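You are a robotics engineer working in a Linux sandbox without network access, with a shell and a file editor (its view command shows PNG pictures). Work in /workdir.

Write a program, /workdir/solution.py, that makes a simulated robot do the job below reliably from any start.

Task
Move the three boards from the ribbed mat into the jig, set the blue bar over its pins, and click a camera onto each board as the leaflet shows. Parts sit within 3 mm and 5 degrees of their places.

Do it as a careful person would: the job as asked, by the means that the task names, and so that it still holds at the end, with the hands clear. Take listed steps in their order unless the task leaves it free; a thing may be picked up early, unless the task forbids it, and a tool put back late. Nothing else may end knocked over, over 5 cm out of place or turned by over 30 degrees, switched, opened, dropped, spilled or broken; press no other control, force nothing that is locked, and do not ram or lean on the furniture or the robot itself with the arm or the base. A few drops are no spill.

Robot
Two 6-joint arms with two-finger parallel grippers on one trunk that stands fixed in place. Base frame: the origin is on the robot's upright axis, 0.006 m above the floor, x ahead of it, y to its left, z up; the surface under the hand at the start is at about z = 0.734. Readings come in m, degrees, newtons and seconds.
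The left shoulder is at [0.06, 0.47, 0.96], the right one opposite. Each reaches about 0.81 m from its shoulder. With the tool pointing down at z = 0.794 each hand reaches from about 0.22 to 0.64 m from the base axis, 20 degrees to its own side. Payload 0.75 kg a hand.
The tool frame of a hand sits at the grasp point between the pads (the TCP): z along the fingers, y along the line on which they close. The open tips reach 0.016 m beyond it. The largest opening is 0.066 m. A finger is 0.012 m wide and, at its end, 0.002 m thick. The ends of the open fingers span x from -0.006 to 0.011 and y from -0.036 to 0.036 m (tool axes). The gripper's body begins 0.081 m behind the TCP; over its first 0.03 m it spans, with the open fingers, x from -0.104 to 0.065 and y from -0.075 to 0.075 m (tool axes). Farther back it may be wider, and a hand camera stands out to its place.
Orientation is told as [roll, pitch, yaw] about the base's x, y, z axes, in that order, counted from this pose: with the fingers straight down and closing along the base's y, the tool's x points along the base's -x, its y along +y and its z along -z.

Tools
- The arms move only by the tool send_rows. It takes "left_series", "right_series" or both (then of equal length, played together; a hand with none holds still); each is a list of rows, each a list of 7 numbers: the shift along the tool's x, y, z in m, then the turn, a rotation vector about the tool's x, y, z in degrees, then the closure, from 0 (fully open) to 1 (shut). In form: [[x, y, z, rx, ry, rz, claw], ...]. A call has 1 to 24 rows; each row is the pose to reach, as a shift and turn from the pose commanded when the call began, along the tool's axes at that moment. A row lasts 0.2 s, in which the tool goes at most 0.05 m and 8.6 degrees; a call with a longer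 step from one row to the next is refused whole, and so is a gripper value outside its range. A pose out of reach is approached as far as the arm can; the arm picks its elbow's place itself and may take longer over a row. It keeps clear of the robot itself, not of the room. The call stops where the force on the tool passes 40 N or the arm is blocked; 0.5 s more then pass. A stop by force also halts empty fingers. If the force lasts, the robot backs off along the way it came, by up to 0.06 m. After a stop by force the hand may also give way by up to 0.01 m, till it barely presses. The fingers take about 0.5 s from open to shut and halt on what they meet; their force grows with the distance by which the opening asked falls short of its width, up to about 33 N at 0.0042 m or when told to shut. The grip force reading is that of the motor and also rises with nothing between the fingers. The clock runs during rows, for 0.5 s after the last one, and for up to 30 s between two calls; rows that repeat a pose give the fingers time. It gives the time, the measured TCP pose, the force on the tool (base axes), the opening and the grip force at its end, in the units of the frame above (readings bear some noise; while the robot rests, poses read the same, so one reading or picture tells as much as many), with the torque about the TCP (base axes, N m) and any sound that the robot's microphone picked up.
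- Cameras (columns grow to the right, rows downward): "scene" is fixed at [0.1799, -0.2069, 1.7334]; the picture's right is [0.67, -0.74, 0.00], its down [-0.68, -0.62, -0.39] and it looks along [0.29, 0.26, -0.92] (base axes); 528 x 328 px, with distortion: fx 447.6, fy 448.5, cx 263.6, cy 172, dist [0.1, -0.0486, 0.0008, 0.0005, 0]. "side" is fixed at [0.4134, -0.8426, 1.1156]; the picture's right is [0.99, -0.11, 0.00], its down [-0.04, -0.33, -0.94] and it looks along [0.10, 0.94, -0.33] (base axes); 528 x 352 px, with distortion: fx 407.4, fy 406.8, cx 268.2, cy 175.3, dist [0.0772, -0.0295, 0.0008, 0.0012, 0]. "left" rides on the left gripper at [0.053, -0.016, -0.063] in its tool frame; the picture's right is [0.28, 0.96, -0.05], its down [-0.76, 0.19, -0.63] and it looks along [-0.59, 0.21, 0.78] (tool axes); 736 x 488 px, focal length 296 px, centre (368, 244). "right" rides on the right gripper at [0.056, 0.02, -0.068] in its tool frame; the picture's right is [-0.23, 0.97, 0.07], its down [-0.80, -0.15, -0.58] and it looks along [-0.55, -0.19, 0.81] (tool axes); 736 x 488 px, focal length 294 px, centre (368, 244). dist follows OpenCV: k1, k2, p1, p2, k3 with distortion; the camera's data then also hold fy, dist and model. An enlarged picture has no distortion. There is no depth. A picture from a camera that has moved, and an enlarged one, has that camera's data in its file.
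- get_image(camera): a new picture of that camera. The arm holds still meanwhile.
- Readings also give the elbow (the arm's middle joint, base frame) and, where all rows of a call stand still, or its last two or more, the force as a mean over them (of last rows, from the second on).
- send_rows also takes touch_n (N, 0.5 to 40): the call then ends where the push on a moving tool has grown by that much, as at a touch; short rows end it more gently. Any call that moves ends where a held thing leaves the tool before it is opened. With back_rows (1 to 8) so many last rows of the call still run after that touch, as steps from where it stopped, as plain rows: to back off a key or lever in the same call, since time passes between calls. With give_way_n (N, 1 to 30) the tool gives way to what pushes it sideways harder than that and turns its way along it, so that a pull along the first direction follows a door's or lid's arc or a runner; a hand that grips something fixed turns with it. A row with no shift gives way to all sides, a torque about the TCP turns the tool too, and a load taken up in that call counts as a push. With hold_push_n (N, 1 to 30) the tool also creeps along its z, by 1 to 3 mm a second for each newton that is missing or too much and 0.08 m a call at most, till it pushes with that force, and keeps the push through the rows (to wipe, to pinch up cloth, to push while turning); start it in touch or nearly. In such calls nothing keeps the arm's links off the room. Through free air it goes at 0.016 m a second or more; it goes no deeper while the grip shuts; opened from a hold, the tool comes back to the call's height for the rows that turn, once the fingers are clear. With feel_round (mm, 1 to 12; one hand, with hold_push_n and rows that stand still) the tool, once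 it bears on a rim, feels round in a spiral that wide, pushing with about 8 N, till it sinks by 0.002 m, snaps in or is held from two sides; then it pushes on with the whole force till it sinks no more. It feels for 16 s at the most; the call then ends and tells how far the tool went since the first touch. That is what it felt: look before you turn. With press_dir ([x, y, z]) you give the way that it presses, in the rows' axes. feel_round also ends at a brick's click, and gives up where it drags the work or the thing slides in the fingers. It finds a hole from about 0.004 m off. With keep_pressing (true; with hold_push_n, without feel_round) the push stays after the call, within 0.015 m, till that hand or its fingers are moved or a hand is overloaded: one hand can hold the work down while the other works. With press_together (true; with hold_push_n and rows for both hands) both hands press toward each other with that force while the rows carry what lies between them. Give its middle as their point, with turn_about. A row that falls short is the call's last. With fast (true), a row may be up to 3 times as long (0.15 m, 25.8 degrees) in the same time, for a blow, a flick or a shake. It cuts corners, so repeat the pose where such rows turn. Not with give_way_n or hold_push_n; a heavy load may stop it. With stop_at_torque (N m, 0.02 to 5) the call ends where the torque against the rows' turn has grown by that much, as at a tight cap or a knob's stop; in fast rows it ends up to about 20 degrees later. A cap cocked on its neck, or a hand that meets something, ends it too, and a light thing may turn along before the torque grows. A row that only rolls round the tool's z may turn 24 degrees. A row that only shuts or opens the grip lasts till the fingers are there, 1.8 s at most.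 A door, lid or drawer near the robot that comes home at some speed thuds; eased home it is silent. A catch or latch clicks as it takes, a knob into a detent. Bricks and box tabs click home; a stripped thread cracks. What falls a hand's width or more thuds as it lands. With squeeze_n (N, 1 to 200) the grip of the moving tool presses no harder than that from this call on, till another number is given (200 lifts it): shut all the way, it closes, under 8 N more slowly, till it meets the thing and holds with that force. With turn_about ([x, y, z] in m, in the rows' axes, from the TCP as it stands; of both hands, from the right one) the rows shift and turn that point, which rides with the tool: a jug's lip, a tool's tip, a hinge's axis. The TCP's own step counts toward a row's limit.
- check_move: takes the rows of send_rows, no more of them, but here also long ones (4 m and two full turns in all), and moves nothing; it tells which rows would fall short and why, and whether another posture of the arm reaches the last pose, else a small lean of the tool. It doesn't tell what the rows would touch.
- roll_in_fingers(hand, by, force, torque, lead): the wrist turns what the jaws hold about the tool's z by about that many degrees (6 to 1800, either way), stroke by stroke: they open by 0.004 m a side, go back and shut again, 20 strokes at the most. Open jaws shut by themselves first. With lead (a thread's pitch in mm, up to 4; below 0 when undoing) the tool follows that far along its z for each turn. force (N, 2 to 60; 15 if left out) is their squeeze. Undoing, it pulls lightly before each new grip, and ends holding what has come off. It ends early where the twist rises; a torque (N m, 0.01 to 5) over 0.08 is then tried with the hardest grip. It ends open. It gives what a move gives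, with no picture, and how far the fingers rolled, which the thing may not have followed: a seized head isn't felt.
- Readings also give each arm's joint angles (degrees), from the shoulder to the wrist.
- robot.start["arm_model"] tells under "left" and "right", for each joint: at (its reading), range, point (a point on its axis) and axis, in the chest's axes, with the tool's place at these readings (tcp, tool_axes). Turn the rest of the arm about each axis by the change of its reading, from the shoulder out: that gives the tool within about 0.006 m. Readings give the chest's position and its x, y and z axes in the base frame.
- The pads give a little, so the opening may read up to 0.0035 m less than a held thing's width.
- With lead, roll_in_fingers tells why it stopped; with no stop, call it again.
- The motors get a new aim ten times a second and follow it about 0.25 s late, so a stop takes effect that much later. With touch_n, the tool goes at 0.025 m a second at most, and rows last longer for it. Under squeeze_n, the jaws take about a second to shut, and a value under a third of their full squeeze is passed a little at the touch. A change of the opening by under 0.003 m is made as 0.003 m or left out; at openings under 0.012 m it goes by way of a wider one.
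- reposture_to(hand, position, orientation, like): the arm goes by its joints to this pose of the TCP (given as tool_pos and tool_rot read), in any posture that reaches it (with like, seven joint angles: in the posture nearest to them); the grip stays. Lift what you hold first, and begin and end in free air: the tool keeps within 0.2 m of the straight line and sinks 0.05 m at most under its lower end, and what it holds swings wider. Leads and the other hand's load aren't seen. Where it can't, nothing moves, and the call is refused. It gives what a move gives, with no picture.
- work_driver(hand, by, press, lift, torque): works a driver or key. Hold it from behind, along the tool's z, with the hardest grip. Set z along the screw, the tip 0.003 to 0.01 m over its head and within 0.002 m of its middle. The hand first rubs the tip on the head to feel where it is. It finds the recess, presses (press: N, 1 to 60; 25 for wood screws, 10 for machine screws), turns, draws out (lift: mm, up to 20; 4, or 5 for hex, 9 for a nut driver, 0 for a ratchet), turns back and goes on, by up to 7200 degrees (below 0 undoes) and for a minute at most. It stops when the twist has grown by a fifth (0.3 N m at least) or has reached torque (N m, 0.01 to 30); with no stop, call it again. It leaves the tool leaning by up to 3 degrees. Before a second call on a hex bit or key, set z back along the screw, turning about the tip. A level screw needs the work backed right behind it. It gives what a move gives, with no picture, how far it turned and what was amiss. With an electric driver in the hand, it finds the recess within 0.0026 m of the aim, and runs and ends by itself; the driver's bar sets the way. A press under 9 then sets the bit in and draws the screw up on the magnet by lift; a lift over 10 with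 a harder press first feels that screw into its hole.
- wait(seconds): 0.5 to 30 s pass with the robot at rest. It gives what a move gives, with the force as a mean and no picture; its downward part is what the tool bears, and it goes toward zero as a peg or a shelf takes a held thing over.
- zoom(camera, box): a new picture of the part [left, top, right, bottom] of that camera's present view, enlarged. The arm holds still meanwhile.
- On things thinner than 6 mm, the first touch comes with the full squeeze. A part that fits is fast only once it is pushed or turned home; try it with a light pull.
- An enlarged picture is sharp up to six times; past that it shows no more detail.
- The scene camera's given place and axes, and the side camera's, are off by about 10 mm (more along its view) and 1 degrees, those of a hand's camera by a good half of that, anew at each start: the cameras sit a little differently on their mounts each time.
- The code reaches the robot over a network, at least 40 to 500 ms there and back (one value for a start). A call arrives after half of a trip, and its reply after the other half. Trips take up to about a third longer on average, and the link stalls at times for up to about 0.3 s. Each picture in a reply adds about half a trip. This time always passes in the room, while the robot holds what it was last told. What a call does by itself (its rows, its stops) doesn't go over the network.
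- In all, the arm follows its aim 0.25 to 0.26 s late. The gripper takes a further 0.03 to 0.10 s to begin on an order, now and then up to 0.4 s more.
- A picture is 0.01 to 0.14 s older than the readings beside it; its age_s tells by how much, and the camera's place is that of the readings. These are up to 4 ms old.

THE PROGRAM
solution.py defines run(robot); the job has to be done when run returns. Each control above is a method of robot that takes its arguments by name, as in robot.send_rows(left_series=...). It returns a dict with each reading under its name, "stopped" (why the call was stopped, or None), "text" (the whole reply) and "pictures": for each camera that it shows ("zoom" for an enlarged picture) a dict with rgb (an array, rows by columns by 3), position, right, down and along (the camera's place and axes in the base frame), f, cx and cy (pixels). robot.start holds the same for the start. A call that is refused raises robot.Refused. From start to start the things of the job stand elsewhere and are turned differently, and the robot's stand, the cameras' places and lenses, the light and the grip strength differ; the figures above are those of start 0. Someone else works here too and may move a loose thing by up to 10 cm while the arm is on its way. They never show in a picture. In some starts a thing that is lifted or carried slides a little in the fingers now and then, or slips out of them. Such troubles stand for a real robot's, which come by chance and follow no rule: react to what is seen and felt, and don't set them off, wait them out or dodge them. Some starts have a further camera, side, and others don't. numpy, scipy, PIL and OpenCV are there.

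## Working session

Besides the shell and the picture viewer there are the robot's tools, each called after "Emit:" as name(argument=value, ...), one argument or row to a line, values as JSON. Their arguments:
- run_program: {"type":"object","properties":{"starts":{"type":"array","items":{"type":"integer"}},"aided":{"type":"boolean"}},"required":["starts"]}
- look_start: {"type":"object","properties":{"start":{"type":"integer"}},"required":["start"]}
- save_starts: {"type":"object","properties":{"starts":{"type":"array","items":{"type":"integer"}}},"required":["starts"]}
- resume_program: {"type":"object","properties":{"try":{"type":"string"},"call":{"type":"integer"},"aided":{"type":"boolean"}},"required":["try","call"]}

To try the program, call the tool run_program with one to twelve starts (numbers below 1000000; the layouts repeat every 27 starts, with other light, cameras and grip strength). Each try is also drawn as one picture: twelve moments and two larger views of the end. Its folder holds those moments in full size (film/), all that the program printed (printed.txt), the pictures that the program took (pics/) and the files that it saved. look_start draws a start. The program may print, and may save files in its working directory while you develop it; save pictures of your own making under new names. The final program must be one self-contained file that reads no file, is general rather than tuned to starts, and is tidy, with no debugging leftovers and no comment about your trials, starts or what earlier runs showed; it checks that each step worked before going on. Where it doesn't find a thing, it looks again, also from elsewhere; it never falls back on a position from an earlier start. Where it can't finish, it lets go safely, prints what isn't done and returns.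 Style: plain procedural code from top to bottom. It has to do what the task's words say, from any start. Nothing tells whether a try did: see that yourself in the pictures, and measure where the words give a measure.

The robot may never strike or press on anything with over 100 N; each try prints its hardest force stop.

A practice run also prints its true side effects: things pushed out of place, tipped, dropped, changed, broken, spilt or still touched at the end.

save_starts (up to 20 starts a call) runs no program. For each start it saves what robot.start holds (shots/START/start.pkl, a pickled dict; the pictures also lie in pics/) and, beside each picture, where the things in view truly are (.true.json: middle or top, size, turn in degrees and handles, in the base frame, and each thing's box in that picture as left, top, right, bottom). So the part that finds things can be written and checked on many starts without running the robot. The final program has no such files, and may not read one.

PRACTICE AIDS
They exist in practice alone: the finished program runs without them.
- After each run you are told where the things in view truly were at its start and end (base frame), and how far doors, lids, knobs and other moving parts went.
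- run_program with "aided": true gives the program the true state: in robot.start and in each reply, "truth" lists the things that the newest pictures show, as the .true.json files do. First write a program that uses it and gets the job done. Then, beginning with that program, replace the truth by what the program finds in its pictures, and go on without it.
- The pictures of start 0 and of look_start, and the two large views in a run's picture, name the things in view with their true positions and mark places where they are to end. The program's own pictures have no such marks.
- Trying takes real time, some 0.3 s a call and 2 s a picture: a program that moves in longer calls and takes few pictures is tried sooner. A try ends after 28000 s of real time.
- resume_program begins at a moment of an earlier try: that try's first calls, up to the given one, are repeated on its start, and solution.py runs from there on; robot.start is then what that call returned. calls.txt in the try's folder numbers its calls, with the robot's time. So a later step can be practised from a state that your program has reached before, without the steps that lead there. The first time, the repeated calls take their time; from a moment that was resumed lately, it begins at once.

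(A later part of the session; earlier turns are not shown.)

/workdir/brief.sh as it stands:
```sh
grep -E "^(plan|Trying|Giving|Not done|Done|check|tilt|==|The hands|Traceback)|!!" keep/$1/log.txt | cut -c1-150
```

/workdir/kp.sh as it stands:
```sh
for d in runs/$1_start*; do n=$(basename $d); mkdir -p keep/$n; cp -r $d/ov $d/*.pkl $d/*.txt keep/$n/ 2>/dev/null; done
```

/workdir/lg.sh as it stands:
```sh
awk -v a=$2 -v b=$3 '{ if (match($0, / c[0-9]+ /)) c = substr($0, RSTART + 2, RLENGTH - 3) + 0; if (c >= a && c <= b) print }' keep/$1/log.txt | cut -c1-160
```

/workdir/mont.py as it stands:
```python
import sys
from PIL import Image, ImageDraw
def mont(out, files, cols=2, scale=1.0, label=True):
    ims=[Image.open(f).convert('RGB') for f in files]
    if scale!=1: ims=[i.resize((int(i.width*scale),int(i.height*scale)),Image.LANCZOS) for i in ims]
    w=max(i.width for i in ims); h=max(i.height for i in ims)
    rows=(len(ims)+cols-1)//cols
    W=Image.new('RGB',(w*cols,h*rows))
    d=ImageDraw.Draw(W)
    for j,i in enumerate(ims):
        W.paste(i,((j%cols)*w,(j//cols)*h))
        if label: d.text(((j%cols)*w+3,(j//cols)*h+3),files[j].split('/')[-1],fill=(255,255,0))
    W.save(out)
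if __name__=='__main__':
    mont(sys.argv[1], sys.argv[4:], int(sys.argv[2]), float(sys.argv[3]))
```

Emit:
run_program(
  starts=[138,139,170,175,177,186,188,162,163,164,167,173],
)

```text
start 138: the program ran to its end; ended at 1088 s after 538 calls; force stops 0; side effects: none; picture: runs/099_start138/film.png
truly, at the start (base frame, m): terminal board middle [0.49, 0.364, 0.757], turned -77.0 degrees; terminal board middle [0.506, 0.283, 0.757], turned 112.0 degrees; terminal board middle [0.564, 0.166, 0.757], turned 97.0 degrees; hold-down bar middle [0.355, -0.035, 0.746], turned 102.0 degrees; scanner camera module middle [0.481, -0.273, 0.755], turned -106.0 degrees; scanner camera module middle [0.466, -0.319, 0.755], turned -111.0 degrees; scanner camera module middle [0.533, -0.287, 0.755], turned -105.0 degrees; scanner camera module middle [0.514, -0.333, 0.755], turned 66.0 degrees; third receipt printer middle [0.469, 0.154, 0.762], turned to -12.9 degrees (shut 0.0, open 40.0); second receipt printer middle [0.417, 0.247, 0.762], turned to -12.9 degrees (shut 0.0, open 40.0); ribbed foam mat middle [0.551, 0.277, 0.745], turned -74.0 degrees; module rest middle [0.499, -0.302, 0.745], turned -108.0 degrees
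truly, at the end (base frame, m): terminal board middle [0.562, 0.058, 0.761], turned -91.0 degrees; terminal board middle [0.561, -0.034, 0.761], turned -91.0 degrees; terminal board middle [0.56, -0.126, 0.761], turned -91.0 degrees; hold-down bar middle [0.513, -0.034, 0.771], turned 89.0 degrees; scanner camera module middle [0.601, -0.042, 0.765], turned -90.0 degrees; scanner camera module middle [0.602, 0.049, 0.765], turned -91.0 degrees; scanner camera module middle [0.6, -0.134, 0.765], turned -91.0 degrees; scanner camera module middle [0.514, -0.333, 0.755], turned 66.0 degrees; module rest middle [0.499, -0.302, 0.745], turned -108.0 degrees; ribbed foam mat middle [0.552, 0.277, 0.745], turned -73.0 degrees
truly, parts that move: third receipt printer turns from 0 (shut) to 40 (open) degrees: -12.9 at the start, -85 to 1.7 on the way, -0 at the end; second receipt printer turns from 0 (shut) to 40 (open) degrees: -12.9 at the start, -85 to 1.5 on the way, -0 at the end; first receipt printer turns from 0 (shut) to 40 (open) degrees: -0 at the start, -85 to -0 on the way, -0 at the end
c142 the board is not seen on its seat
c538 Done.
real 1230 cpu 136

start 139: the program ran to its end; ended at 1208 s after 581 calls; force stops 0; side effects: none; picture: runs/099_start139/film.png
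truly, at the start (base frame, m): terminal board middle [0.461, 0.449, 0.763], turned 119.0 degrees; terminal board middle [0.493, 0.359, 0.763], turned 114.0 degrees; terminal board middle [0.524, 0.255, 0.763], turned -44.0 degrees; hold-down bar middle [0.333, 0.098, 0.752], turned -89.0 degrees; scanner camera module middle [0.543, -0.205, 0.761], turned 42.0 degrees; scanner camera module middle [0.529, -0.25, 0.761], turned -111.0 degrees; scanner camera module middle [0.596, -0.218, 0.761], turned -117.0 degrees; scanner camera module middle [0.578, -0.262, 0.761], turned 63.0 degrees; second receipt printer middle [0.405, 0.322, 0.768], turned to -12.9 degrees (shut 0.0, open 40.0); first receipt printer middle [0.376, 0.404, 0.768], turned to -12.9 degrees (shut 0.0, open 40.0); third receipt printer middle [0.589, 0.323, 0.775], turned to 0.0 degrees (shut 0.0, open 40.0); ribbed foam mat middle [0.525, 0.365, 0.75], turned -78.0 degrees; module rest middle [0.562, -0.233, 0.751], turned -108.0 degrees
truly, at the end (base frame, m): terminal board middle [0.546, 0.015, 0.767], turned -84.0 degrees; terminal board middle [0.556, -0.077, 0.767], turned -84.0 degrees; terminal board middle [0.535, 0.107, 0.767], turned -84.0 degrees; hold-down bar middle [0.498, 0.011, 0.777], turned -84.0 degrees; scanner camera module middle [0.596, -0.08, 0.771], turned -84.0 degrees; scanner camera module middle [0.576, 0.104, 0.771], turned -84.0 degrees; scanner camera module middle [0.587, 0.012, 0.771], turned -85.0 degrees; scanner camera module middle [0.578, -0.262, 0.761], turned 63.0 degrees; ribbed foam mat middle [0.525, 0.366, 0.75], turned -78.0 degrees; module rest middle [0.562, -0.233, 0.751], turned -108.0 degrees
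truly, parts that move: second receipt printer turns from 0 (shut) to 40 (open) degrees: -12.9 at the start, -85 to 2 on the way, -0 at the end; first receipt printer turns from 0 (shut) to 40 (open) degrees: -12.9 at the start, -85 to 1.9 on the way, -0 at the end; third receipt printer turns from 0 (shut) to 40 (open) degrees: 0 at the start, -85 to 0 on the way, -0 at the end
c449 the camera is not seen on its seat
c581 Done.
real 1404 cpu 179

start 170: the program ran to its end; ended at 966 s after 513 calls; force stops 0; side effects: none; picture: runs/099_start170/film.png
truly, at the start (base frame, m): terminal board middle [0.383, 0.241, 0.757], turned 82.0 degrees; terminal board middle [0.39, 0.158, 0.757], turned 90.0 degrees; terminal board middle [0.372, 0.079, 0.757], turned -91.0 degrees; hold-down bar middle [0.372, -0.268, 0.745], turned -55.0 degrees; scanner camera module middle [0.558, -0.425, 0.754], turned -81.0 degrees; scanner camera module middle [0.566, -0.476, 0.754], turned -66.0 degrees; scanner camera module middle [0.607, -0.419, 0.754], turned -80.0 degrees; scanner camera module middle [0.617, -0.465, 0.754], turned -97.0 degrees; second receipt printer middle [0.294, 0.159, 0.761], turned to -12.9 degrees (shut 0.0, open 40.0); third receipt printer middle [0.466, 0.076, 0.769], turned to 0.0 degrees (shut 0.0, open 40.0); module rest middle [0.585, -0.445, 0.744], turned -81.0 degrees; ribbed foam mat middle [0.411, 0.152, 0.744], turned -97.0 degrees; first receipt printer middle [0.288, 0.255, 0.761], turned to -12.9 degrees (shut 0.0, open 40.0)
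truly, at the end (base frame, m): terminal board middle [0.547, -0.178, 0.761], turned -87.0 degrees; terminal board middle [0.553, -0.27, 0.761], turned -86.0 degrees; terminal board middle [0.541, -0.086, 0.761], turned -86.0 degrees; hold-down bar middle [0.5, -0.181, 0.77], turned -86.0 degrees; scanner camera module middle [0.558, -0.425, 0.754], turned -81.0 degrees; scanner camera module middle [0.587, -0.183, 0.765], turned -87.0 degrees; scanner camera module middle [0.593, -0.274, 0.765], turned -86.0 degrees; scanner camera module middle [0.582, -0.09, 0.765], turned -86.0 degrees; module rest middle [0.585, -0.445, 0.744], turned -81.0 degrees; ribbed foam mat middle [0.411, 0.152, 0.744], turned -97.0 degrees
truly, parts that move: second receipt printer turns from 0 (shut) to 40 (open) degrees: -12.9 at the start, -85 to 5.6 on the way, -0 at the end; third receipt printer turns from 0 (shut) to 40 (open) degrees: 0 at the start, -85 to 0.1 on the way, -0 at the end; first receipt printer turns from 0 (shut) to 40 (open) degrees: -12.9 at the start, -85 to 2.1 on the way, -0 at the end
c38 the right row 11 (right hand): the held thing left the tool
c106 the left row 7 (left hand): the held thing left the tool
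c340 the right row 23 (right hand): the held thing left the tool
c406 the right row 7 (right hand): the held thing left the tool
c513 Done.
real 1125 cpu 114

start 175: the program ran to its end; ended at 1083 s after 548 calls; force stops 0; side effects: none; picture: runs/099_start175/film.png
truly, at the start (base frame, m): terminal board middle [0.431, 0.408, 0.754], turned 102.0 degrees; terminal board middle [0.494, 0.324, 0.754], turned 93.0 degrees; terminal board middle [0.504, 0.249, 0.754], turned -85.0 degrees; hold-down bar middle [0.329, -0.07, 0.743], turned -32.0 degrees; scanner camera module middle [0.44, -0.258, 0.752], turned -63.0 degrees; scanner camera module middle [0.435, -0.302, 0.752], turned 96.0 degrees; scanner camera module middle [0.491, -0.265, 0.752], turned -99.0 degrees; scanner camera module middle [0.482, -0.311, 0.752], turned -110.0 degrees; second receipt printer middle [0.398, 0.321, 0.759], turned to -12.9 degrees (shut 0.0, open 40.0); module rest middle [0.46, -0.284, 0.742], turned -99.0 degrees; first receipt printer middle [0.337, 0.388, 0.759], turned to -12.9 degrees (shut 0.0, open 40.0); third receipt printer middle [0.598, 0.257, 0.767], turned to 0.0 degrees (shut 0.0, open 40.0); ribbed foam mat middle [0.505, 0.347, 0.742], turned -72.0 degrees
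truly, at the end (base frame, m): terminal board middle [0.554, -0.095, 0.758], turned -88.0 degrees; terminal board middle [0.552, -0.002, 0.758], turned -88.0 degrees; terminal board middle [0.549, 0.09, 0.758], turned -88.0 degrees; hold-down bar middle [0.503, -0.004, 0.768], turned -88.0 degrees; scanner camera module middle [0.44, -0.257, 0.752], turned -62.0 degrees; scanner camera module middle [0.594, -0.101, 0.762], turned -88.0 degrees; scanner camera module middle [0.592, -0.008, 0.762], turned -86.0 degrees; scanner camera module middle [0.589, 0.084, 0.762], turned -88.0 degrees; ribbed foam mat middle [0.506, 0.347, 0.742], turned -72.0 degrees; module rest middle [0.461, -0.283, 0.742], turned -98.0 degrees
truly, parts that move: second receipt printer turns from 0 (shut) to 40 (open) degrees: -12.9 at the start, -85 to 0.1 on the way, -0 at the end; first receipt printer turns from 0 (shut) to 40 (open) degrees: -12.9 at the start, -85 to 0.9 on the way, -0 at the end; third receipt printer turns from 0 (shut) to 40 (open) degrees: 0 at the start, -85 to 0.7 on the way, -0 at the end
c398 the camera is not seen on its seat
c548 Done.
real 1268 cpu 146

start 177: the program ran to its end; ended at 1911 s after 891 calls; force stops 0; side effects: none; picture: runs/099_start177/film.png
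truly, at the start (base frame, m): terminal board middle [0.469, 0.46, 0.768], turned 101.0 degrees; terminal board middle [0.478, 0.382, 0.768], turned 101.0 degrees; terminal board middle [0.511, 0.27, 0.768], turned 93.0 degrees; hold-down bar middle [0.341, -0.012, 0.757], turned -106.0 degrees; scanner camera module middle [0.455, -0.2, 0.766], turned 97.0 degrees; scanner camera module middle [0.455, -0.253, 0.766], turned -81.0 degrees; scanner camera module middle [0.51, -0.203, 0.766], turned 83.0 degrees; scanner camera module middle [0.505, -0.252, 0.766], turned -98.0 degrees; third receipt printer middle [0.415, 0.267, 0.773], turned to -12.9 degrees (shut 0.0, open 40.0); second receipt printer middle [0.383, 0.365, 0.773], turned to -12.9 degrees (shut 0.0, open 40.0); first receipt printer middle [0.374, 0.443, 0.773], turned to -12.9 degrees (shut 0.0, open 40.0); ribbed foam mat middle [0.518, 0.379, 0.755], turned -83.0 degrees; module rest middle [0.479, -0.226, 0.756], turned -95.0 degrees
truly, at the end (base frame, m): terminal board middle [0.567, 0.095, 0.772], turned -89.0 degrees; terminal board middle [0.568, 0.002, 0.772], turned -89.0 degrees; terminal board middle [0.571, -0.089, 0.772], turned -89.0 degrees; hold-down bar middle [0.521, 0.002, 0.782], turned -89.0 degrees; scanner camera module middle [0.61, -0.096, 0.776], turned -89.0 degrees; scanner camera module middle [0.608, -0.005, 0.776], turned -91.0 degrees; scanner camera module middle [0.51, -0.203, 0.766], turned 83.0 degrees; scanner camera module middle [0.607, 0.088, 0.776], turned -89.0 degrees; ribbed foam mat middle [0.519, 0.379, 0.755], turned -82.0 degrees; module rest middle [0.479, -0.226, 0.756], turned -95.0 degrees
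truly, parts that move: third receipt printer turns from 0 (shut) to 40 (open) degrees: -12.9 at the start, -85 to 3.3 on the way, -0 at the end; second receipt printer turns from 0 (shut) to 40 (open) degrees: -12.9 at the start, -85 to -0 on the way, -0 at the end; first receipt printer turns from 0 (shut) to 40 (open) degrees: -12.9 at the start, -85 to 0.5 on the way, -0 at the end
c374 the camera is not seen on its seat
c415 the camera is not seen on its seat
c493 the camera is not seen on its seat
c546 the camera is not seen on its seat
c601 the camera is not seen on its seat
c648 the camera is not seen on its seat
c735 the camera is not seen on its seat
c777 the camera is not seen on its seat
c891 Done.
real 1958 cpu 267

start 186: the program ran to its end; ended at 1610 s after 704 calls; force stops 0; side effects: none; picture: runs/099_start186/film.png
truly, at the start (base frame, m): terminal board middle [0.527, 0.359, 0.752], turned 95.0 degrees; terminal board middle [0.563, 0.25, 0.752], turned 99.0 degrees; terminal board middle [0.544, 0.154, 0.752], turned -71.0 degrees; hold-down bar middle [0.38, -0.06, 0.741], turned -93.0 degrees; scanner camera module middle [0.461, -0.276, 0.75], turned -137.0 degrees; scanner camera module middle [0.422, -0.308, 0.75], turned -141.0 degrees; scanner camera module middle [0.495, -0.311, 0.75], turned 38.0 degrees; scanner camera module middle [0.456, -0.347, 0.75], turned -153.0 degrees; second receipt printer middle [0.468, 0.236, 0.757], turned to -12.9 degrees (shut 0.0, open 40.0); first receipt printer middle [0.431, 0.351, 0.757], turned to -12.9 degrees (shut 0.0, open 40.0); third receipt printer middle [0.633, 0.184, 0.764], turned to 0.0 degrees (shut 0.0, open 40.0); ribbed foam mat middle [0.584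, 0.256, 0.739], turned -86.0 degrees; module rest middle [0.459, -0.31, 0.74], turned -138.0 degrees
truly, at the end (base frame, m): terminal board middle [0.561, 0.012, 0.756], turned -85.0 degrees; terminal board middle [0.568, -0.08, 0.756], turned -86.0 degrees; terminal board middle [0.575, -0.172, 0.756], turned -86.0 degrees; hold-down bar middle [0.521, -0.083, 0.766], turned -85.0 degrees; scanner camera module middle [0.616, -0.176, 0.76], turned -86.0 degrees; scanner camera module middle [0.422, -0.308, 0.75], turned -141.0 degrees; scanner camera module middle [0.608, -0.085, 0.76], turned -85.0 degrees; scanner camera module middle [0.601, 0.008, 0.76], turned -85.0 degrees; module rest middle [0.459, -0.31, 0.74], turned -138.0 degrees
truly, parts that move: second receipt printer turns from 0 (shut) to 40 (open) degrees: -12.9 at the start, -85 to 0 on the way, -0 at the end; first receipt printer turns from 0 (shut) to 40 (open) degrees: -12.9 at the start, -85 to 0.1 on the way, -0 at the end; third receipt printer turns from 0 (shut) to 40 (open) degrees: 0 at the start, -85 to 0.6 on the way, -0 at the end
c102 the board is not seen on its seat
c178 the board is not seen on its seat
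c511 the camera is not seen on its seat
c704 Done.
real 1602 cpu 180

start 188: the program ran to its end; ended at 1350 s after 566 calls; force stops 0; side effects: none; picture: runs/099_start188/film.png
truly, at the start (base frame, m): terminal board middle [0.376, 0.375, 0.76], turned 92.0 degrees; terminal board middle [0.395, 0.284, 0.76], turned 99.0 degrees; terminal board middle [0.419, 0.162, 0.76], turned 111.0 degrees; hold-down bar middle [0.406, -0.052, 0.749], turned -87.0 degrees; scanner camera module middle [0.478, -0.277, 0.758], turned -85.0 degrees; scanner camera module middle [0.497, -0.324, 0.758], turned -74.0 degrees; scanner camera module middle [0.531, -0.26, 0.758], turned -81.0 degrees; scanner camera module middle [0.546, -0.307, 0.758], turned -72.0 degrees; third receipt printer middle [0.329, 0.128, 0.765], turned to -12.8 degrees (shut 0.0, open 40.0); module rest middle [0.514, -0.291, 0.748], turned -71.0 degrees; second receipt printer middle [0.3, 0.27, 0.765], turned to -12.9 degrees (shut 0.0, open 40.0); ribbed foam mat middle [0.422, 0.278, 0.747], turned -81.0 degrees; first receipt printer middle [0.28, 0.373, 0.765], turned to -12.8 degrees (shut 0.0, open 40.0)
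truly, at the end (base frame, m): terminal board middle [0.556, -0.098, 0.764], turned -86.0 degrees; terminal board middle [0.545, 0.085, 0.764], turned -86.0 degrees; terminal board middle [0.551, -0.006, 0.764], turned -86.0 degrees; hold-down bar middle [0.502, -0.009, 0.774], turned -86.0 degrees; scanner camera module middle [0.585, 0.081, 0.768], turned -86.0 degrees; scanner camera module middle [0.597, -0.103, 0.768], turned -87.0 degrees; scanner camera module middle [0.591, -0.011, 0.768], turned -85.0 degrees; scanner camera module middle [0.546, -0.307, 0.758], turned -72.0 degrees; ribbed foam mat middle [0.423, 0.279, 0.747], turned -81.0 degrees; module rest middle [0.513, -0.291, 0.748], turned -71.0 degrees
truly, parts that move: third receipt printer turns from 0 (shut) to 40 (open) degrees: -12.8 at the start, -85 to 1.7 on the way, -0 at the end; second receipt printer turns from 0 (shut) to 40 (open) degrees: -12.9 at the start, -85 to 0.1 on the way, -0 at the end; first receipt printer turns from 0 (shut) to 40 (open) degrees: -12.8 at the start, -85 to 0.5 on the way, -0 at the end
c419 the camera is not seen on its seat
c446 the camera is not in the fingers
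c566 Done.
real 1398 cpu 160

start 162: the program ran to its end; ended at 1384 s after 639 calls; force stops 0; side effects: none; picture: runs/099_start162/film.png
truly, at the start (base frame, m): terminal board middle [0.418, 0.369, 0.754], turned 130.0 degrees; terminal board middle [0.481, 0.261, 0.754], turned -63.0 degrees; terminal board middle [0.5, 0.171, 0.754], turned -72.0 degrees; hold-down bar middle [0.375, -0.146, 0.743], turned 93.0 degrees; scanner camera module middle [0.503, -0.333, 0.752], turned -68.0 degrees; scanner camera module middle [0.519, -0.378, 0.752], turned -57.0 degrees; scanner camera module middle [0.551, -0.315, 0.752], turned -69.0 degrees; scanner camera module middle [0.567, -0.359, 0.752], turned 95.0 degrees; module rest middle [0.535, -0.344, 0.742], turned -70.0 degrees; first receipt printer middle [0.343, 0.309, 0.759], turned to -12.9 degrees (shut 0.0, open 40.0); ribbed foam mat middle [0.49, 0.283, 0.741], turned -63.0 degrees
truly, at the end (base frame, m): terminal board middle [0.549, -0.003, 0.758], turned -78.0 degrees; terminal board middle [0.569, -0.093, 0.758], turned -78.0 degrees; terminal board middle [0.589, -0.183, 0.758], turned -78.0 degrees; hold-down bar middle [0.522, -0.104, 0.768], turned 103.0 degrees; scanner camera module middle [0.609, -0.092, 0.762], turned -77.0 degrees; scanner camera module middle [0.589, -0.002, 0.762], turned -77.0 degrees; scanner camera module middle [0.551, -0.315, 0.752], turned -69.0 degrees; scanner camera module middle [0.629, -0.182, 0.762], turned -78.0 degrees; module rest middle [0.535, -0.344, 0.742], turned -70.0 degrees; ribbed foam mat middle [0.489, 0.283, 0.741], turned -63.0 degrees; carton of foam pads middle [0.716, 0.437, 0.872], turned -120.0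 degrees; carton of dome sheets middle [0.717, 0.44, 0.817], turned -115.0 degrees
truly, parts that move: first receipt printer turns from 0 (shut) to 40 (open) degrees: -12.9 at the start, -85 to 1 on the way, -0 at the end; second receipt printer turns from 0 (shut) to 40 (open) degrees: 0 at the start, -85 to 0.9 on the way, -0 at the end; third receipt printer turns from 0 (shut) to 40 (open) degrees: 0 at the start, -85 to 1.3 on the way, -0 at the end
c51 the board was not seen where it was expected
c131 the board is not seen on its seat
c493 the end of the bar was not seen where it was expected
c639 Done.
real 1456 cpu 143

start 163: the program ran to its end; ended at 1042 s after 510 calls; force stops 0; side effects: none; picture: runs/099_start163/film.png
truly, at the start (base frame, m): terminal board middle [0.411, 0.338, 0.768], turned -77.0 degrees; terminal board middle [0.417, 0.236, 0.768], turned 95.0 degrees; terminal board middle [0.432, 0.141, 0.768], turned -83.0 degrees; hold-down bar middle [0.378, -0.149, 0.757], turned -116.0 degrees; scanner camera module middle [0.562, -0.287, 0.766], turned 123.0 degrees; scanner camera module middle [0.595, -0.331, 0.766], turned -43.0 degrees; scanner camera module middle [0.611, -0.255, 0.766], turned -57.0 degrees; scanner camera module middle [0.636, -0.3, 0.766], turned -58.0 degrees; second receipt printer middle [0.322, 0.228, 0.773], turned to -12.9 degrees (shut 0.0, open 40.0); third receipt printer middle [0.526, 0.151, 0.781], turned to 0.0 degrees (shut 0.0, open 40.0); ribbed foam mat middle [0.46, 0.254, 0.756], turned -79.0 degrees
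truly, at the end (base frame, m): terminal board middle [0.557, -0.053, 0.772], turned -85.0 degrees; terminal board middle [0.565, -0.145, 0.772], turned -85.0 degrees; terminal board middle [0.549, 0.039, 0.772], turned -85.0 degrees; hold-down bar middle [0.509, -0.058, 0.782], turned -85.0 degrees; scanner camera module middle [0.589, 0.035, 0.776], turned -85.0 degrees; scanner camera module middle [0.597, -0.057, 0.776], turned -85.0 degrees; scanner camera module middle [0.611, -0.255, 0.766], turned -57.0 degrees; scanner camera module middle [0.605, -0.149, 0.776], turned -84.0 degrees; ribbed foam mat middle [0.461, 0.254, 0.756], turned -79.0 degrees; module rest middle [0.6, -0.292, 0.756], turned -57.0 degrees
truly, parts that move: second receipt printer turns from 0 (shut) to 40 (open) degrees: -12.9 at the start, -85 to 1.7 on the way, -0 at the end; third receipt printer turns from 0 (shut) to 40 (open) degrees: 0 at the start, -85 to 0 on the way, -0 at the end; first receipt printer turns from 0 (shut) to 40 (open) degrees: -0 at the start, -85 to 2.4 on the way, -0 at the end
c510 Done.
real 1192 cpu 126

start 164: the program ran to its end; ended at 1807 s after 771 calls; force stops 0; side effects: none; picture: runs/099_start164/film.png
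truly, at the start (base frame, m): terminal board middle [0.563, 0.262, 0.758], turned -89.0 degrees; terminal board middle [0.557, 0.159, 0.758], turned 68.0 degrees; terminal board middle [0.534, 0.057, 0.758], turned 75.0 degrees; hold-down bar middle [0.368, 0.008, 0.747], turned 93.0 degrees; scanner camera module middle [0.372, -0.349, 0.756], turned 103.0 degrees; scanner camera module middle [0.376, -0.397, 0.756], turned 76.0 degrees; scanner camera module middle [0.424, -0.35, 0.756], turned -87.0 degrees; scanner camera module middle [0.425, -0.398, 0.756], turned -89.0 degrees; third receipt printer middle [0.441, 0.083, 0.763], turned to -12.8 degrees (shut 0.0, open 40.0); second receipt printer middle [0.468, 0.196, 0.763], turned to -12.9 degrees (shut 0.0, open 40.0); module rest middle [0.399, -0.373, 0.746], turned -88.0 degrees; ribbed foam mat middle [0.575, 0.158, 0.745], turned -107.0 degrees; first receipt printer middle [0.658, 0.263, 0.77], turned to 0.0 degrees (shut 0.0, open 40.0); camera leaflet middle [0.786, -0.209, 0.871], turned -96.0 degrees
truly, at the end (base frame, m): terminal board middle [0.528, -0.057, 0.762], turned -97.0 degrees; terminal board middle [0.517, -0.149, 0.762], turned -97.0 degrees; terminal board middle [0.505, -0.24, 0.762], turned -97.0 degrees; hold-down bar middle [0.469, -0.142, 0.772], turned 83.0 degrees; scanner camera module middle [0.567, -0.07, 0.766], turned -97.0 degrees; scanner camera module middle [0.578, -0.157, 0.766], turned -85.0 degrees; scanner camera module middle [0.556, -0.161, 0.766], turned -97.0 degrees; scanner camera module middle [0.544, -0.252, 0.766], turned -97.0 degrees; module rest middle [0.399, -0.373, 0.746], turned -88.0 degrees; third receipt printer middle [0.599, -0.252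, 0.774], turned to -0.0 degrees (shut 0.0, open 40.0)
truly, parts that move: third receipt printer turns from 0 (shut) to 40 (open) degrees: -12.8 at the start, -85 to 1.5 on the way, -0 at the end; second receipt printer turns from 0 (shut) to 40 (open) degrees: -12.9 at the start, -85 to 2.4 on the way, -0 at the end; first receipt printer turns from 0 (shut) to 40 (open) degrees: 0 at the start, -85 to 1.5 on the way, -0 at the end
c383 the right row 4 (right hand): the held thing left the tool
c461 the camera does not go home
c505 the camera does not go home
c574 the camera does not go home
c616 the camera does not go home
c664 the camera does not go home
c771 Done.
real 1825 cpu 187

start 167: the program ran to its end; ended at 1016 s after 484 calls; force stops 0; side effects: none; picture: runs/099_start167/film.png
truly, at the start (base frame, m): terminal board middle [0.403, 0.427, 0.755], turned 129.0 degrees; terminal board middle [0.457, 0.343, 0.755], turned 120.0 degrees; terminal board middle [0.516, 0.266, 0.755], turned 123.0 degrees; hold-down bar middle [0.399, -0.064, 0.744], turned -86.0 degrees; scanner camera module middle [0.483, -0.265, 0.753], turned -54.0 degrees; scanner camera module middle [0.512, -0.303, 0.753], turned 140.0 degrees; scanner camera module middle [0.516, -0.231, 0.753], turned 145.0 degrees; scanner camera module middle [0.551, -0.267, 0.753], turned 124.0 degrees; third receipt printer middle [0.436, 0.215, 0.764], turned to -6.1 degrees (shut 0.0, open 40.0); second receipt printer middle [0.373, 0.295, 0.76], turned to -12.9 degrees (shut 0.0, open 40.0); module rest middle [0.516, -0.268, 0.743], turned -47.0 degrees; first receipt printer middle [0.328, 0.367, 0.76], turned to -12.9 degrees (shut 0.0, open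 40.0); ribbed foam mat middle [0.481, 0.38, 0.742], turned -49.0 degrees
truly, at the end (base frame, m): terminal board middle [0.518, 0.117, 0.759], turned -85.0 degrees; terminal board middle [0.525, 0.026, 0.759], turned -85.0 degrees; terminal board middle [0.534, -0.066, 0.759], turned -85.0 degrees; hold-down bar middle [0.478, 0.021, 0.769], turned -85.0 degrees; scanner camera module middle [0.574, -0.071, 0.763], turned -85.0 degrees; scanner camera module middle [0.558, 0.113, 0.763], turned -85.0 degrees; scanner camera module middle [0.566, 0.022, 0.763], turned -86.0 degrees; scanner camera module middle [0.551, -0.267, 0.753], turned 124.0 degrees; ribbed foam mat middle [0.481, 0.38, 0.742], turned -49.0 degrees; module rest middle [0.516, -0.268, 0.743], turned -47.0 degrees
truly, parts that move: third receipt printer turns from 0 (shut) to 40 (open) degrees: -6.1 at the start, -85 to 2.6 on the way, -0 at the end; second receipt printer turns from 0 (shut) to 40 (open) degrees: -12.9 at the start, -85 to -0 on the way, -0 at the end; first receipt printer turns from 0 (shut) to 40 (open) degrees: -12.9 at the start, -85 to -0 on the way, -0 at the end
c221 the end of the bar was not seen where it was expected
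c484 Done.
real 1208 cpu 157

start 173: the program ran to its end; ended at 1134 s after 509 calls; force stops 0; side effects: none; picture: runs/099_start173/film.png
truly, at the start (base frame, m): terminal board middle [0.495, 0.341, 0.766], turned 73.0 degrees; terminal board middle [0.471, 0.247, 0.766], turned 100.0 degrees; terminal board middle [0.466, 0.154, 0.766], turned -87.0 degrees; hold-down bar middle [0.342, -0.108, 0.755], turned 53.0 degrees; scanner camera module middle [0.429, -0.277, 0.764], turned -118.0 degrees; scanner camera module middle [0.422, -0.324, 0.764], turned -114.0 degrees; scanner camera module middle [0.483, -0.285, 0.764], turned -98.0 degrees; scanner camera module middle [0.476, -0.334, 0.764], turned -108.0 degrees; second receipt printer middle [0.376, 0.232, 0.77], turned to -12.9 degrees (shut 0.0, open 40.0); third receipt printer middle [0.561, 0.158, 0.778], turned to -0.0 degrees (shut 0.0, open 40.0); ribbed foam mat middle [0.503, 0.242, 0.753], turned -99.0 degrees; first receipt printer middle [0.403, 0.37, 0.77], turned to -12.9 degrees (shut 0.0, open 40.0); module rest middle [0.453, -0.305, 0.754], turned -95.0 degrees
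truly, at the end (base frame, m): terminal board middle [0.534, 0.032, 0.77], turned -94.0 degrees; terminal board middle [0.527, -0.06, 0.77], turned -94.0 degrees; terminal board middle [0.52, -0.151, 0.77], turned -94.0 degrees; hold-down bar middle [0.479, -0.056, 0.78], turned 86.0 degrees; scanner camera module middle [0.573, 0.022, 0.774], turned -94.0 degrees; scanner camera module middle [0.567, -0.07, 0.774], turned -95.0 degrees; scanner camera module middle [0.559, -0.162, 0.774], turned -94.0 degrees; scanner camera module middle [0.476, -0.334, 0.764], turned -108.0 degrees; module rest middle [0.453, -0.305, 0.754], turned -95.0 degrees; ribbed foam mat middle [0.503, 0.242, 0.753], turned -99.0 degrees
truly, parts that move: second receipt printer turns from 0 (shut) to 40 (open) degrees: -12.9 at the start, -85 to 0.4 on the way, -0 at the end; third receipt printer turns from 0 (shut) to 40 (open) degrees: -0 at the start, -85 to 7.8 on the way, -0 at the end; first receipt printer turns from 0 (shut) to 40 (open) degrees: -12.9 at the start, -85 to 0.9 on the way, -0 at the end
c94 the left row 7 (left hand): the held thing left the tool
c509 Done.
real 1190 cpu 123
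```

```bash
cd /workdir && sh kp.sh 099; sh brief.sh 099_start164 | sed -n '/state 3[0-9][0-9] camera/,$p' | head -90
```

```text
== state 364 camera cpu 84
plan camera [ 372.9 -397.6  751.5] cost 1.8 right lean 20 flip 
plan camera [ 432.7 -347.6  754.5] cost 1.9 right lean 15 flip 
plan camera [ 434.5 -395.7  754.7] cost 2.6 right lean 15 flip 
== state 378 click_on cpu 89
    !! 383 [] stopped in row 4 (right hand): the held thing left the tool; the commanded pose is now the measured one
Trying again, as the right arm was stopped: stopped in row 4 (right hand): the held thing left the tool; the commanded pose is now the measured one
plan camera [ 432.7 -347.6  754.5] cost 1.8 right lean 15 flip 
plan camera [ 434.5 -395.7  754.7] cost 2.5 right lean 15 flip 
== state 419 click_on cpu 107
tilt [0. 0. 0.] gripforce 32.9 corner [-3.2 -0.   1.4]
Trying again, as the camera does not go home
plan camera [ 561.8 -158.   825. ] cost 7.1 right lean 14 flip 
== state 463 click_on cpu 115
tilt [0. 0. 0.] gripforce 33.4 corner [-3.2 -0.   1.4]
Trying again, as the camera does not go home
plan camera [ 556.3 -160.9  825.8] cost 9.0 right lean 14 flip ('spot', [380.0, -15.0, 739.0], 20)
plan camera [381.2 -14.9 737.4] cost 1.0 right lean 20 flip 
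== state 530 click_on cpu 130
tilt [0. 0. 0.] gripforce 32.8 corner [-2.6 -0.   2.4]
Trying again, as the camera does not go home
plan camera [ 554.  -159.4  822.9] cost 6.7 right lean 20 flip 
== state 576 click_on cpu 137
tilt [0. 0. 0.] gripforce 33.0 corner [-2.6 -0.   2.4]
Trying again, as the camera does not go home
plan camera [ 554.6 -160.1  821.4] cost 12.7 right lean 20 flip 
== state 618 click_on cpu 152
tilt [0. 0. 0.] gripforce 32.8 corner [-2.6 -0.   2.4]
Trying again, as the camera does not go home
plan camera [ 557.5 -158.8  825.5] cost 13.0 right lean 20 flip ('spot', [380.0, 15.0, 739.0], 20)
plan camera [381.1  15.6 737.3] cost 1.0 right lean 20 flip 
== state 695 click_on cpu 167
tilt [0. 0. 0.] gripforce 33.2 corner [-2.   0.   1.9]
    !! 718 ['heard: snap'] None
check board [0.8 0.5 0.1] [-0.  -0.1  0.3]
check camera [ 0.1 -0.1  0.8] [ 0.1 -0.3  0.1]
== state 729 camera cpu 176
plan camera [ 434.5 -395.7  754.7] cost 2.3 right lean 15 flip 
== state 741 click_on cpu 177
tilt [ 0.  0. -0.] gripforce 33.2 corner [-3.7  0.   1.2]
    !! 758 ['heard: snap'] None
check board [-0.4  0.  -0.3] [ 0.2  0.3 -0.1]
check camera [0.  0.1 0.1] [0.1 0.1 0.5]
Done.
```

View /workdir/runs/099_start164/film.png

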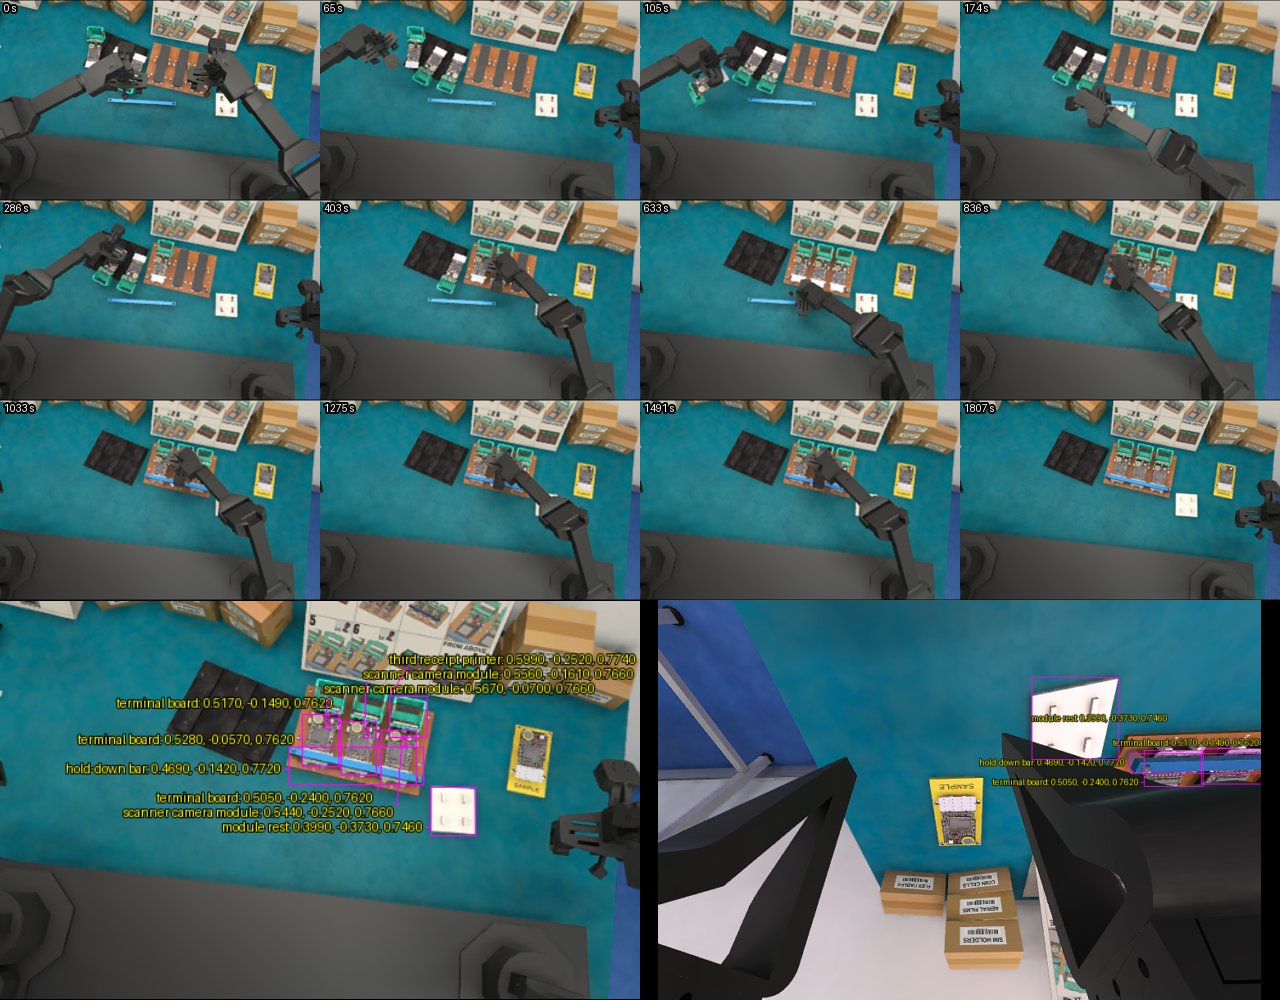

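```bash
cd /workdir && sh lg.sh 099_start164 378 465 | cut -c1-140 | head -110
```

```text
  #130 c382 jig bring_over r32 q0.72 d[-0.1 -0.4 -0.1] [ 0.1 -0.1 -0.2]
bring_over camera [-3.   0.7 64.6] [-0.1  0.8 -0.1]
    !! 383 [] stopped in row 4 (right hand): the held thing left the tool; the commanded pose is now the measured one
Trying again, as the right arm was stopped: stopped in row 4 (right hand): the held thing left the tool; the commanded pose is now the measu
plan camera [ 432.7 -347.6  754.5] cost 1.8 right lean 15 flip 
plan camera [ 434.5 -395.7  754.7] cost 2.5 right lean 15 flip 
  #131 c410 camera approach r32 q1.00 d[-3.3 -0.2 -0.8] [-0.5  0.4 -0. ]
  #132 c412 camera approach r8 q1.00 d[-0.2  0.2  0.2] [-0.  -0.1  0. ]
  #133 c414 camera approach r4 q0.98 d[-0.2 -0.2  0.3] [-0.3 -0.2 -0.1]
    nudge c415 [-1.2  0.4 -4.7] miss [-1.  -0.4 -1.2] spare [21.4] F[-2.3, -0.2, 0.8] w16.8
  #134 c416 camera approach r2 q1.00 d[-0.1  0.4  0.1] [-0.2 -0.  -0.1]
    nudge c417 [ 0.9  0.7 -8.7] miss [ 0.4 -0.7  0.2] spare [18.6] F[-2.4, -1.3, 1.7] w16.8
  #135 c418 camera grasp r3 q0.94 d[-0.1 -0.2  0.1] [ 0.2 -0.   0.2]
== state 419 click_on cpu 107
  #136 c422 jig bring_over r32 q0.69 d[ 0.1 -0.2 -0.1] [-0.  -0.1  0. ]
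bring_over camera [-1.5  1.4 67.2] [ 0.2 -0.   0.1]
  #137 c425 jig bring_over r14 q0.71 d[-0.3 -0.   0. ] [ 0.1 -0.2 -0. ]
bring_over camera [-1.6 -1.9 25.1] [-0.4  0.6 -0.2]
  #138 c427 jig bring_over r8 q0.73 d[-0.3 -0.1 -0.2] [ 0.   0.1 -0. ]
bring_over camera [-0.5  0.6 14. ] [ 0.2 -0.  -0. ]
tilt [0. 0. 0.] gripforce 32.9 corner [-3.2 -0.   1.4]
    nudge c428 [ 0.5 -0.7 -7. ] miss [-0.3  0.1  1.3] spare [37.2] F[-2.4, -1.6, 1.2] w7.3
  #139 c429 jig hover r2 q0.68 d[-0.1  0.1  0.5] [0.1 0.1 0.1]
hover camera [-0.3  0.1  7.9] [-0.1 -0.2  0.1]
    nudge c430 [ 0.3 -0.1 -8.4] miss [1.3 0.9 5.3] spare [36.3] F[-2.7, -2.0, 5.2] w7.3
    press c431 2 moved [-0.8 -0.7 -0.1] F[0.4, 0.7, 5.4] q[62.9 50.8] w7.3
  #140 c432 jig press_home r3 q0.65 d[ 0.2 -0.2 -0.3] [-0.  -0.  -0.1]
press_home camera [0.3 0.5 4.9] [-0.1 -0.2  0.2]
    nudge c436 [-1.4 -1.5 -8.6] miss [-0.4 -0.9 -1.5] spare [35.4] F[-2.2, -1.3, 0.6] w7.3
    nudge c437 [0.4 0.9 0. ] miss [-0.2  0.4 -0.2] spare [35.3] F[-0.7, -0.1, 0.9] w7.3
  #141 c438 jig hover r2 q0.68 d[-0.1  0.2  0.2] [0.  0.1 0. ]
hover camera [-0.2  0.2  5.1] [-0.6  0.4  0. ]
    nudge c439 [ 0.2 -0.2 -5.6] miss [1.9 1.5 4.9] spare [34.9] F[-2.5, -1.8, 5.0] w7.3
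    press c440 2 moved [1.  0.3 0.1] F[-0.6, -1.0, 5.6] q[63.6 49.4] w7.3
  #142 c441 jig press_home r3 q0.66 d[ 0.2  0.  -0.4] [0. 0. 0.]
press_home camera [2.4 2.1 4.9] [-0.2 -0.3  0.1]
    nudge c445 [-4.7 -3.3 -9.2] miss [0.7 1.3 0.8] spare [34.9] F[-0.1, 1.3, 1.2] w7.3
    nudge c446 [-0.7 -1.3 -0.8] miss [0.8 1.4 0.8] spare [34.8] F[-0.6, 0.7, 1.2] w7.3
    nudge c447 [-0.8 -1.4 -0.8] miss [0.8 0.2 0.8] spare [34.9] F[-1.3, -2.7, 0.8] w7.3
  #143 c448 jig hover r2 q0.67 d[-0.3  0.3  0.2] [-0.  -0.1  0. ]
hover camera [ 0.9 -0.1  7.6] [-1.1  0.4  0.2]
    nudge c449 [-1.   0.1 -8.1] miss [ 1.3 -0.2  5.2] spare [33.8] F[-5.0, -1.8, 6.4] w7.3
    press c450 3 moved [1.  0.6 0. ] F[-0.3, 0.5, 6.8] q[64.1 48.2] w7.3
  #144 c451 jig press_home r3 q0.66 d[ 0.4 -0.3 -0.1] [-0.  -0.  -0.1]
press_home camera [1.8 1.  4.8] [-1.   0.3 -0. ]
    nudge c455 [-4.1 -2.3 -6.1] miss [-0.2 -0.5 -1.8] spare [33.] F[-0.9, -1.1, 1.3] w7.3
  #145 c456 jig hover r2 q0.66 d[-0.3 -0.   0.1] [-0.   0.1  0. ]
hover camera [-0.  -0.5  5.2] [-1.8  1.3 -0.2]
    nudge c457 [ 0.   0.5 -5.7] miss [1.9 0.5 5.1] spare [32.8] F[-0.9, -0.4, 3.7] w7.3
    press c458 3 moved [0.3 0.  0. ] F[1.2, 0.1, 7.0] q[64.6 47.2] w7.3
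  #146 c459 jig press_home r3 q0.66 d[ 0.2 -0.2 -0.1] [ 0. -0.  0.]
press_home camera [2.  0.9 4.8] [-1.5  0.7 -0. ]
Trying again, as the camera does not go home
plan camera [ 561.8 -158.   825. ] cost 7.1 right lean 14 flip 
== state 463 click_on cpu 115
  #147 c465 jig bring_over r42 q0.69 d[0.5 0.3 0.2] [-0.1 -0.1 -0. ]
bring_over camera [-7.6 41.2 66.1] [-0.1  0.   0.3]
```

```bash
cd /workdir && cat pic.py; ls runs/099_start164/pics | sed -n '150,190p' | tr '\n' ' '; python pic.py 099_start164 388 390 392
```

```text
import sys,glob
def pic(run,call):
    calls=[l.split() for l in open(f'runs/{run}/calls.txt')]
    pics=sorted(glob.glob(f'runs/{run}/pics/*_zoom.png'),key=lambda f:int(f.split('/')[-1].split('_')[0]))
    ids=[int(c[0]) for c in calls if c[3]=='zoom']
    return pics[ids.index(call)-len(ids)]
if __name__=='__main__': print(*(pic(sys.argv[1],int(c)) for c in sys.argv[2:]))
220_zoom.png 223_zoom.json 223_zoom.png 225_zoom.json 225_zoom.png 227_zoom.json 227_zoom.png 229_zoom.json 229_zoom.png 250_zoom.json 250_zoom.png 252_zoom.json 252_zoom.png 254_zoom.json 254_zoom.png 257_zoom.json 257_zoom.png 259_zoom.json 259_zoom.png 261_zoom.json 261_zoom.png 265_zoom.json 265_zoom.png 266_zoom.json 266_zoom.png 269_zoom.json 269_zoom.png 270_zoom.json 270_zoom.png 273_zoom.json 273_zoom.png 274_zoom.json 274_zoom.png 276_zoom.json 276_zoom.png 277_zoom.json 277_zoom.png 281_zoom.json 281_zoom.png 282_zoom.json 282_zoom.png Traceback (most recent call last):
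  File "/workdir/pic.py", line 7, in <module>
    if __name__=='__main__': print(*(pic(sys.argv[1],int(c)) for c in sys.argv[2:]))
                             ~~~~~^^^^^^^^^^^^^^^^^^^^^^^^^^^^^^^^^^^^^^^^^^^^^^^^^^
  File "/workdir/pic.py", line 7, in <genexpr>
    if __name__=='__main__': print(*(pic(sys.argv[1],int(c)) for c in sys.argv[2:]))
                                     ~~~^^^^^^^^^^^^^^^^^^^^
  File "/workdir/pic.py", line 6, in pic
    return pics[ids.index(call)-len(ids)]
                ~~~~~~~~~^^^^^^
ValueError: 388 is not in list
```

```bash
cd /workdir && awk '$1>=383 && $1<=432 && $4=="zoom"{printf "%s ", $1}' runs/099_start164/calls.txt; echo; Z=$(awk '$1>=383 && $1<=432 && $4=="zoom"{print $1}' runs/099_start164/calls.txt | head -2); Y=$(awk '$1>=720 && $1<=729 && $4=="zoom"{print $1}' runs/099_start164/calls.txt | tail -2); python mont.py v/a.png 2 0.9 $(python pic.py 099_start164 $Z $Y)
```

```text
391 393 395 397 399 401 403 405 407 410 412 414 416 418 422 425 427 429 432 
```

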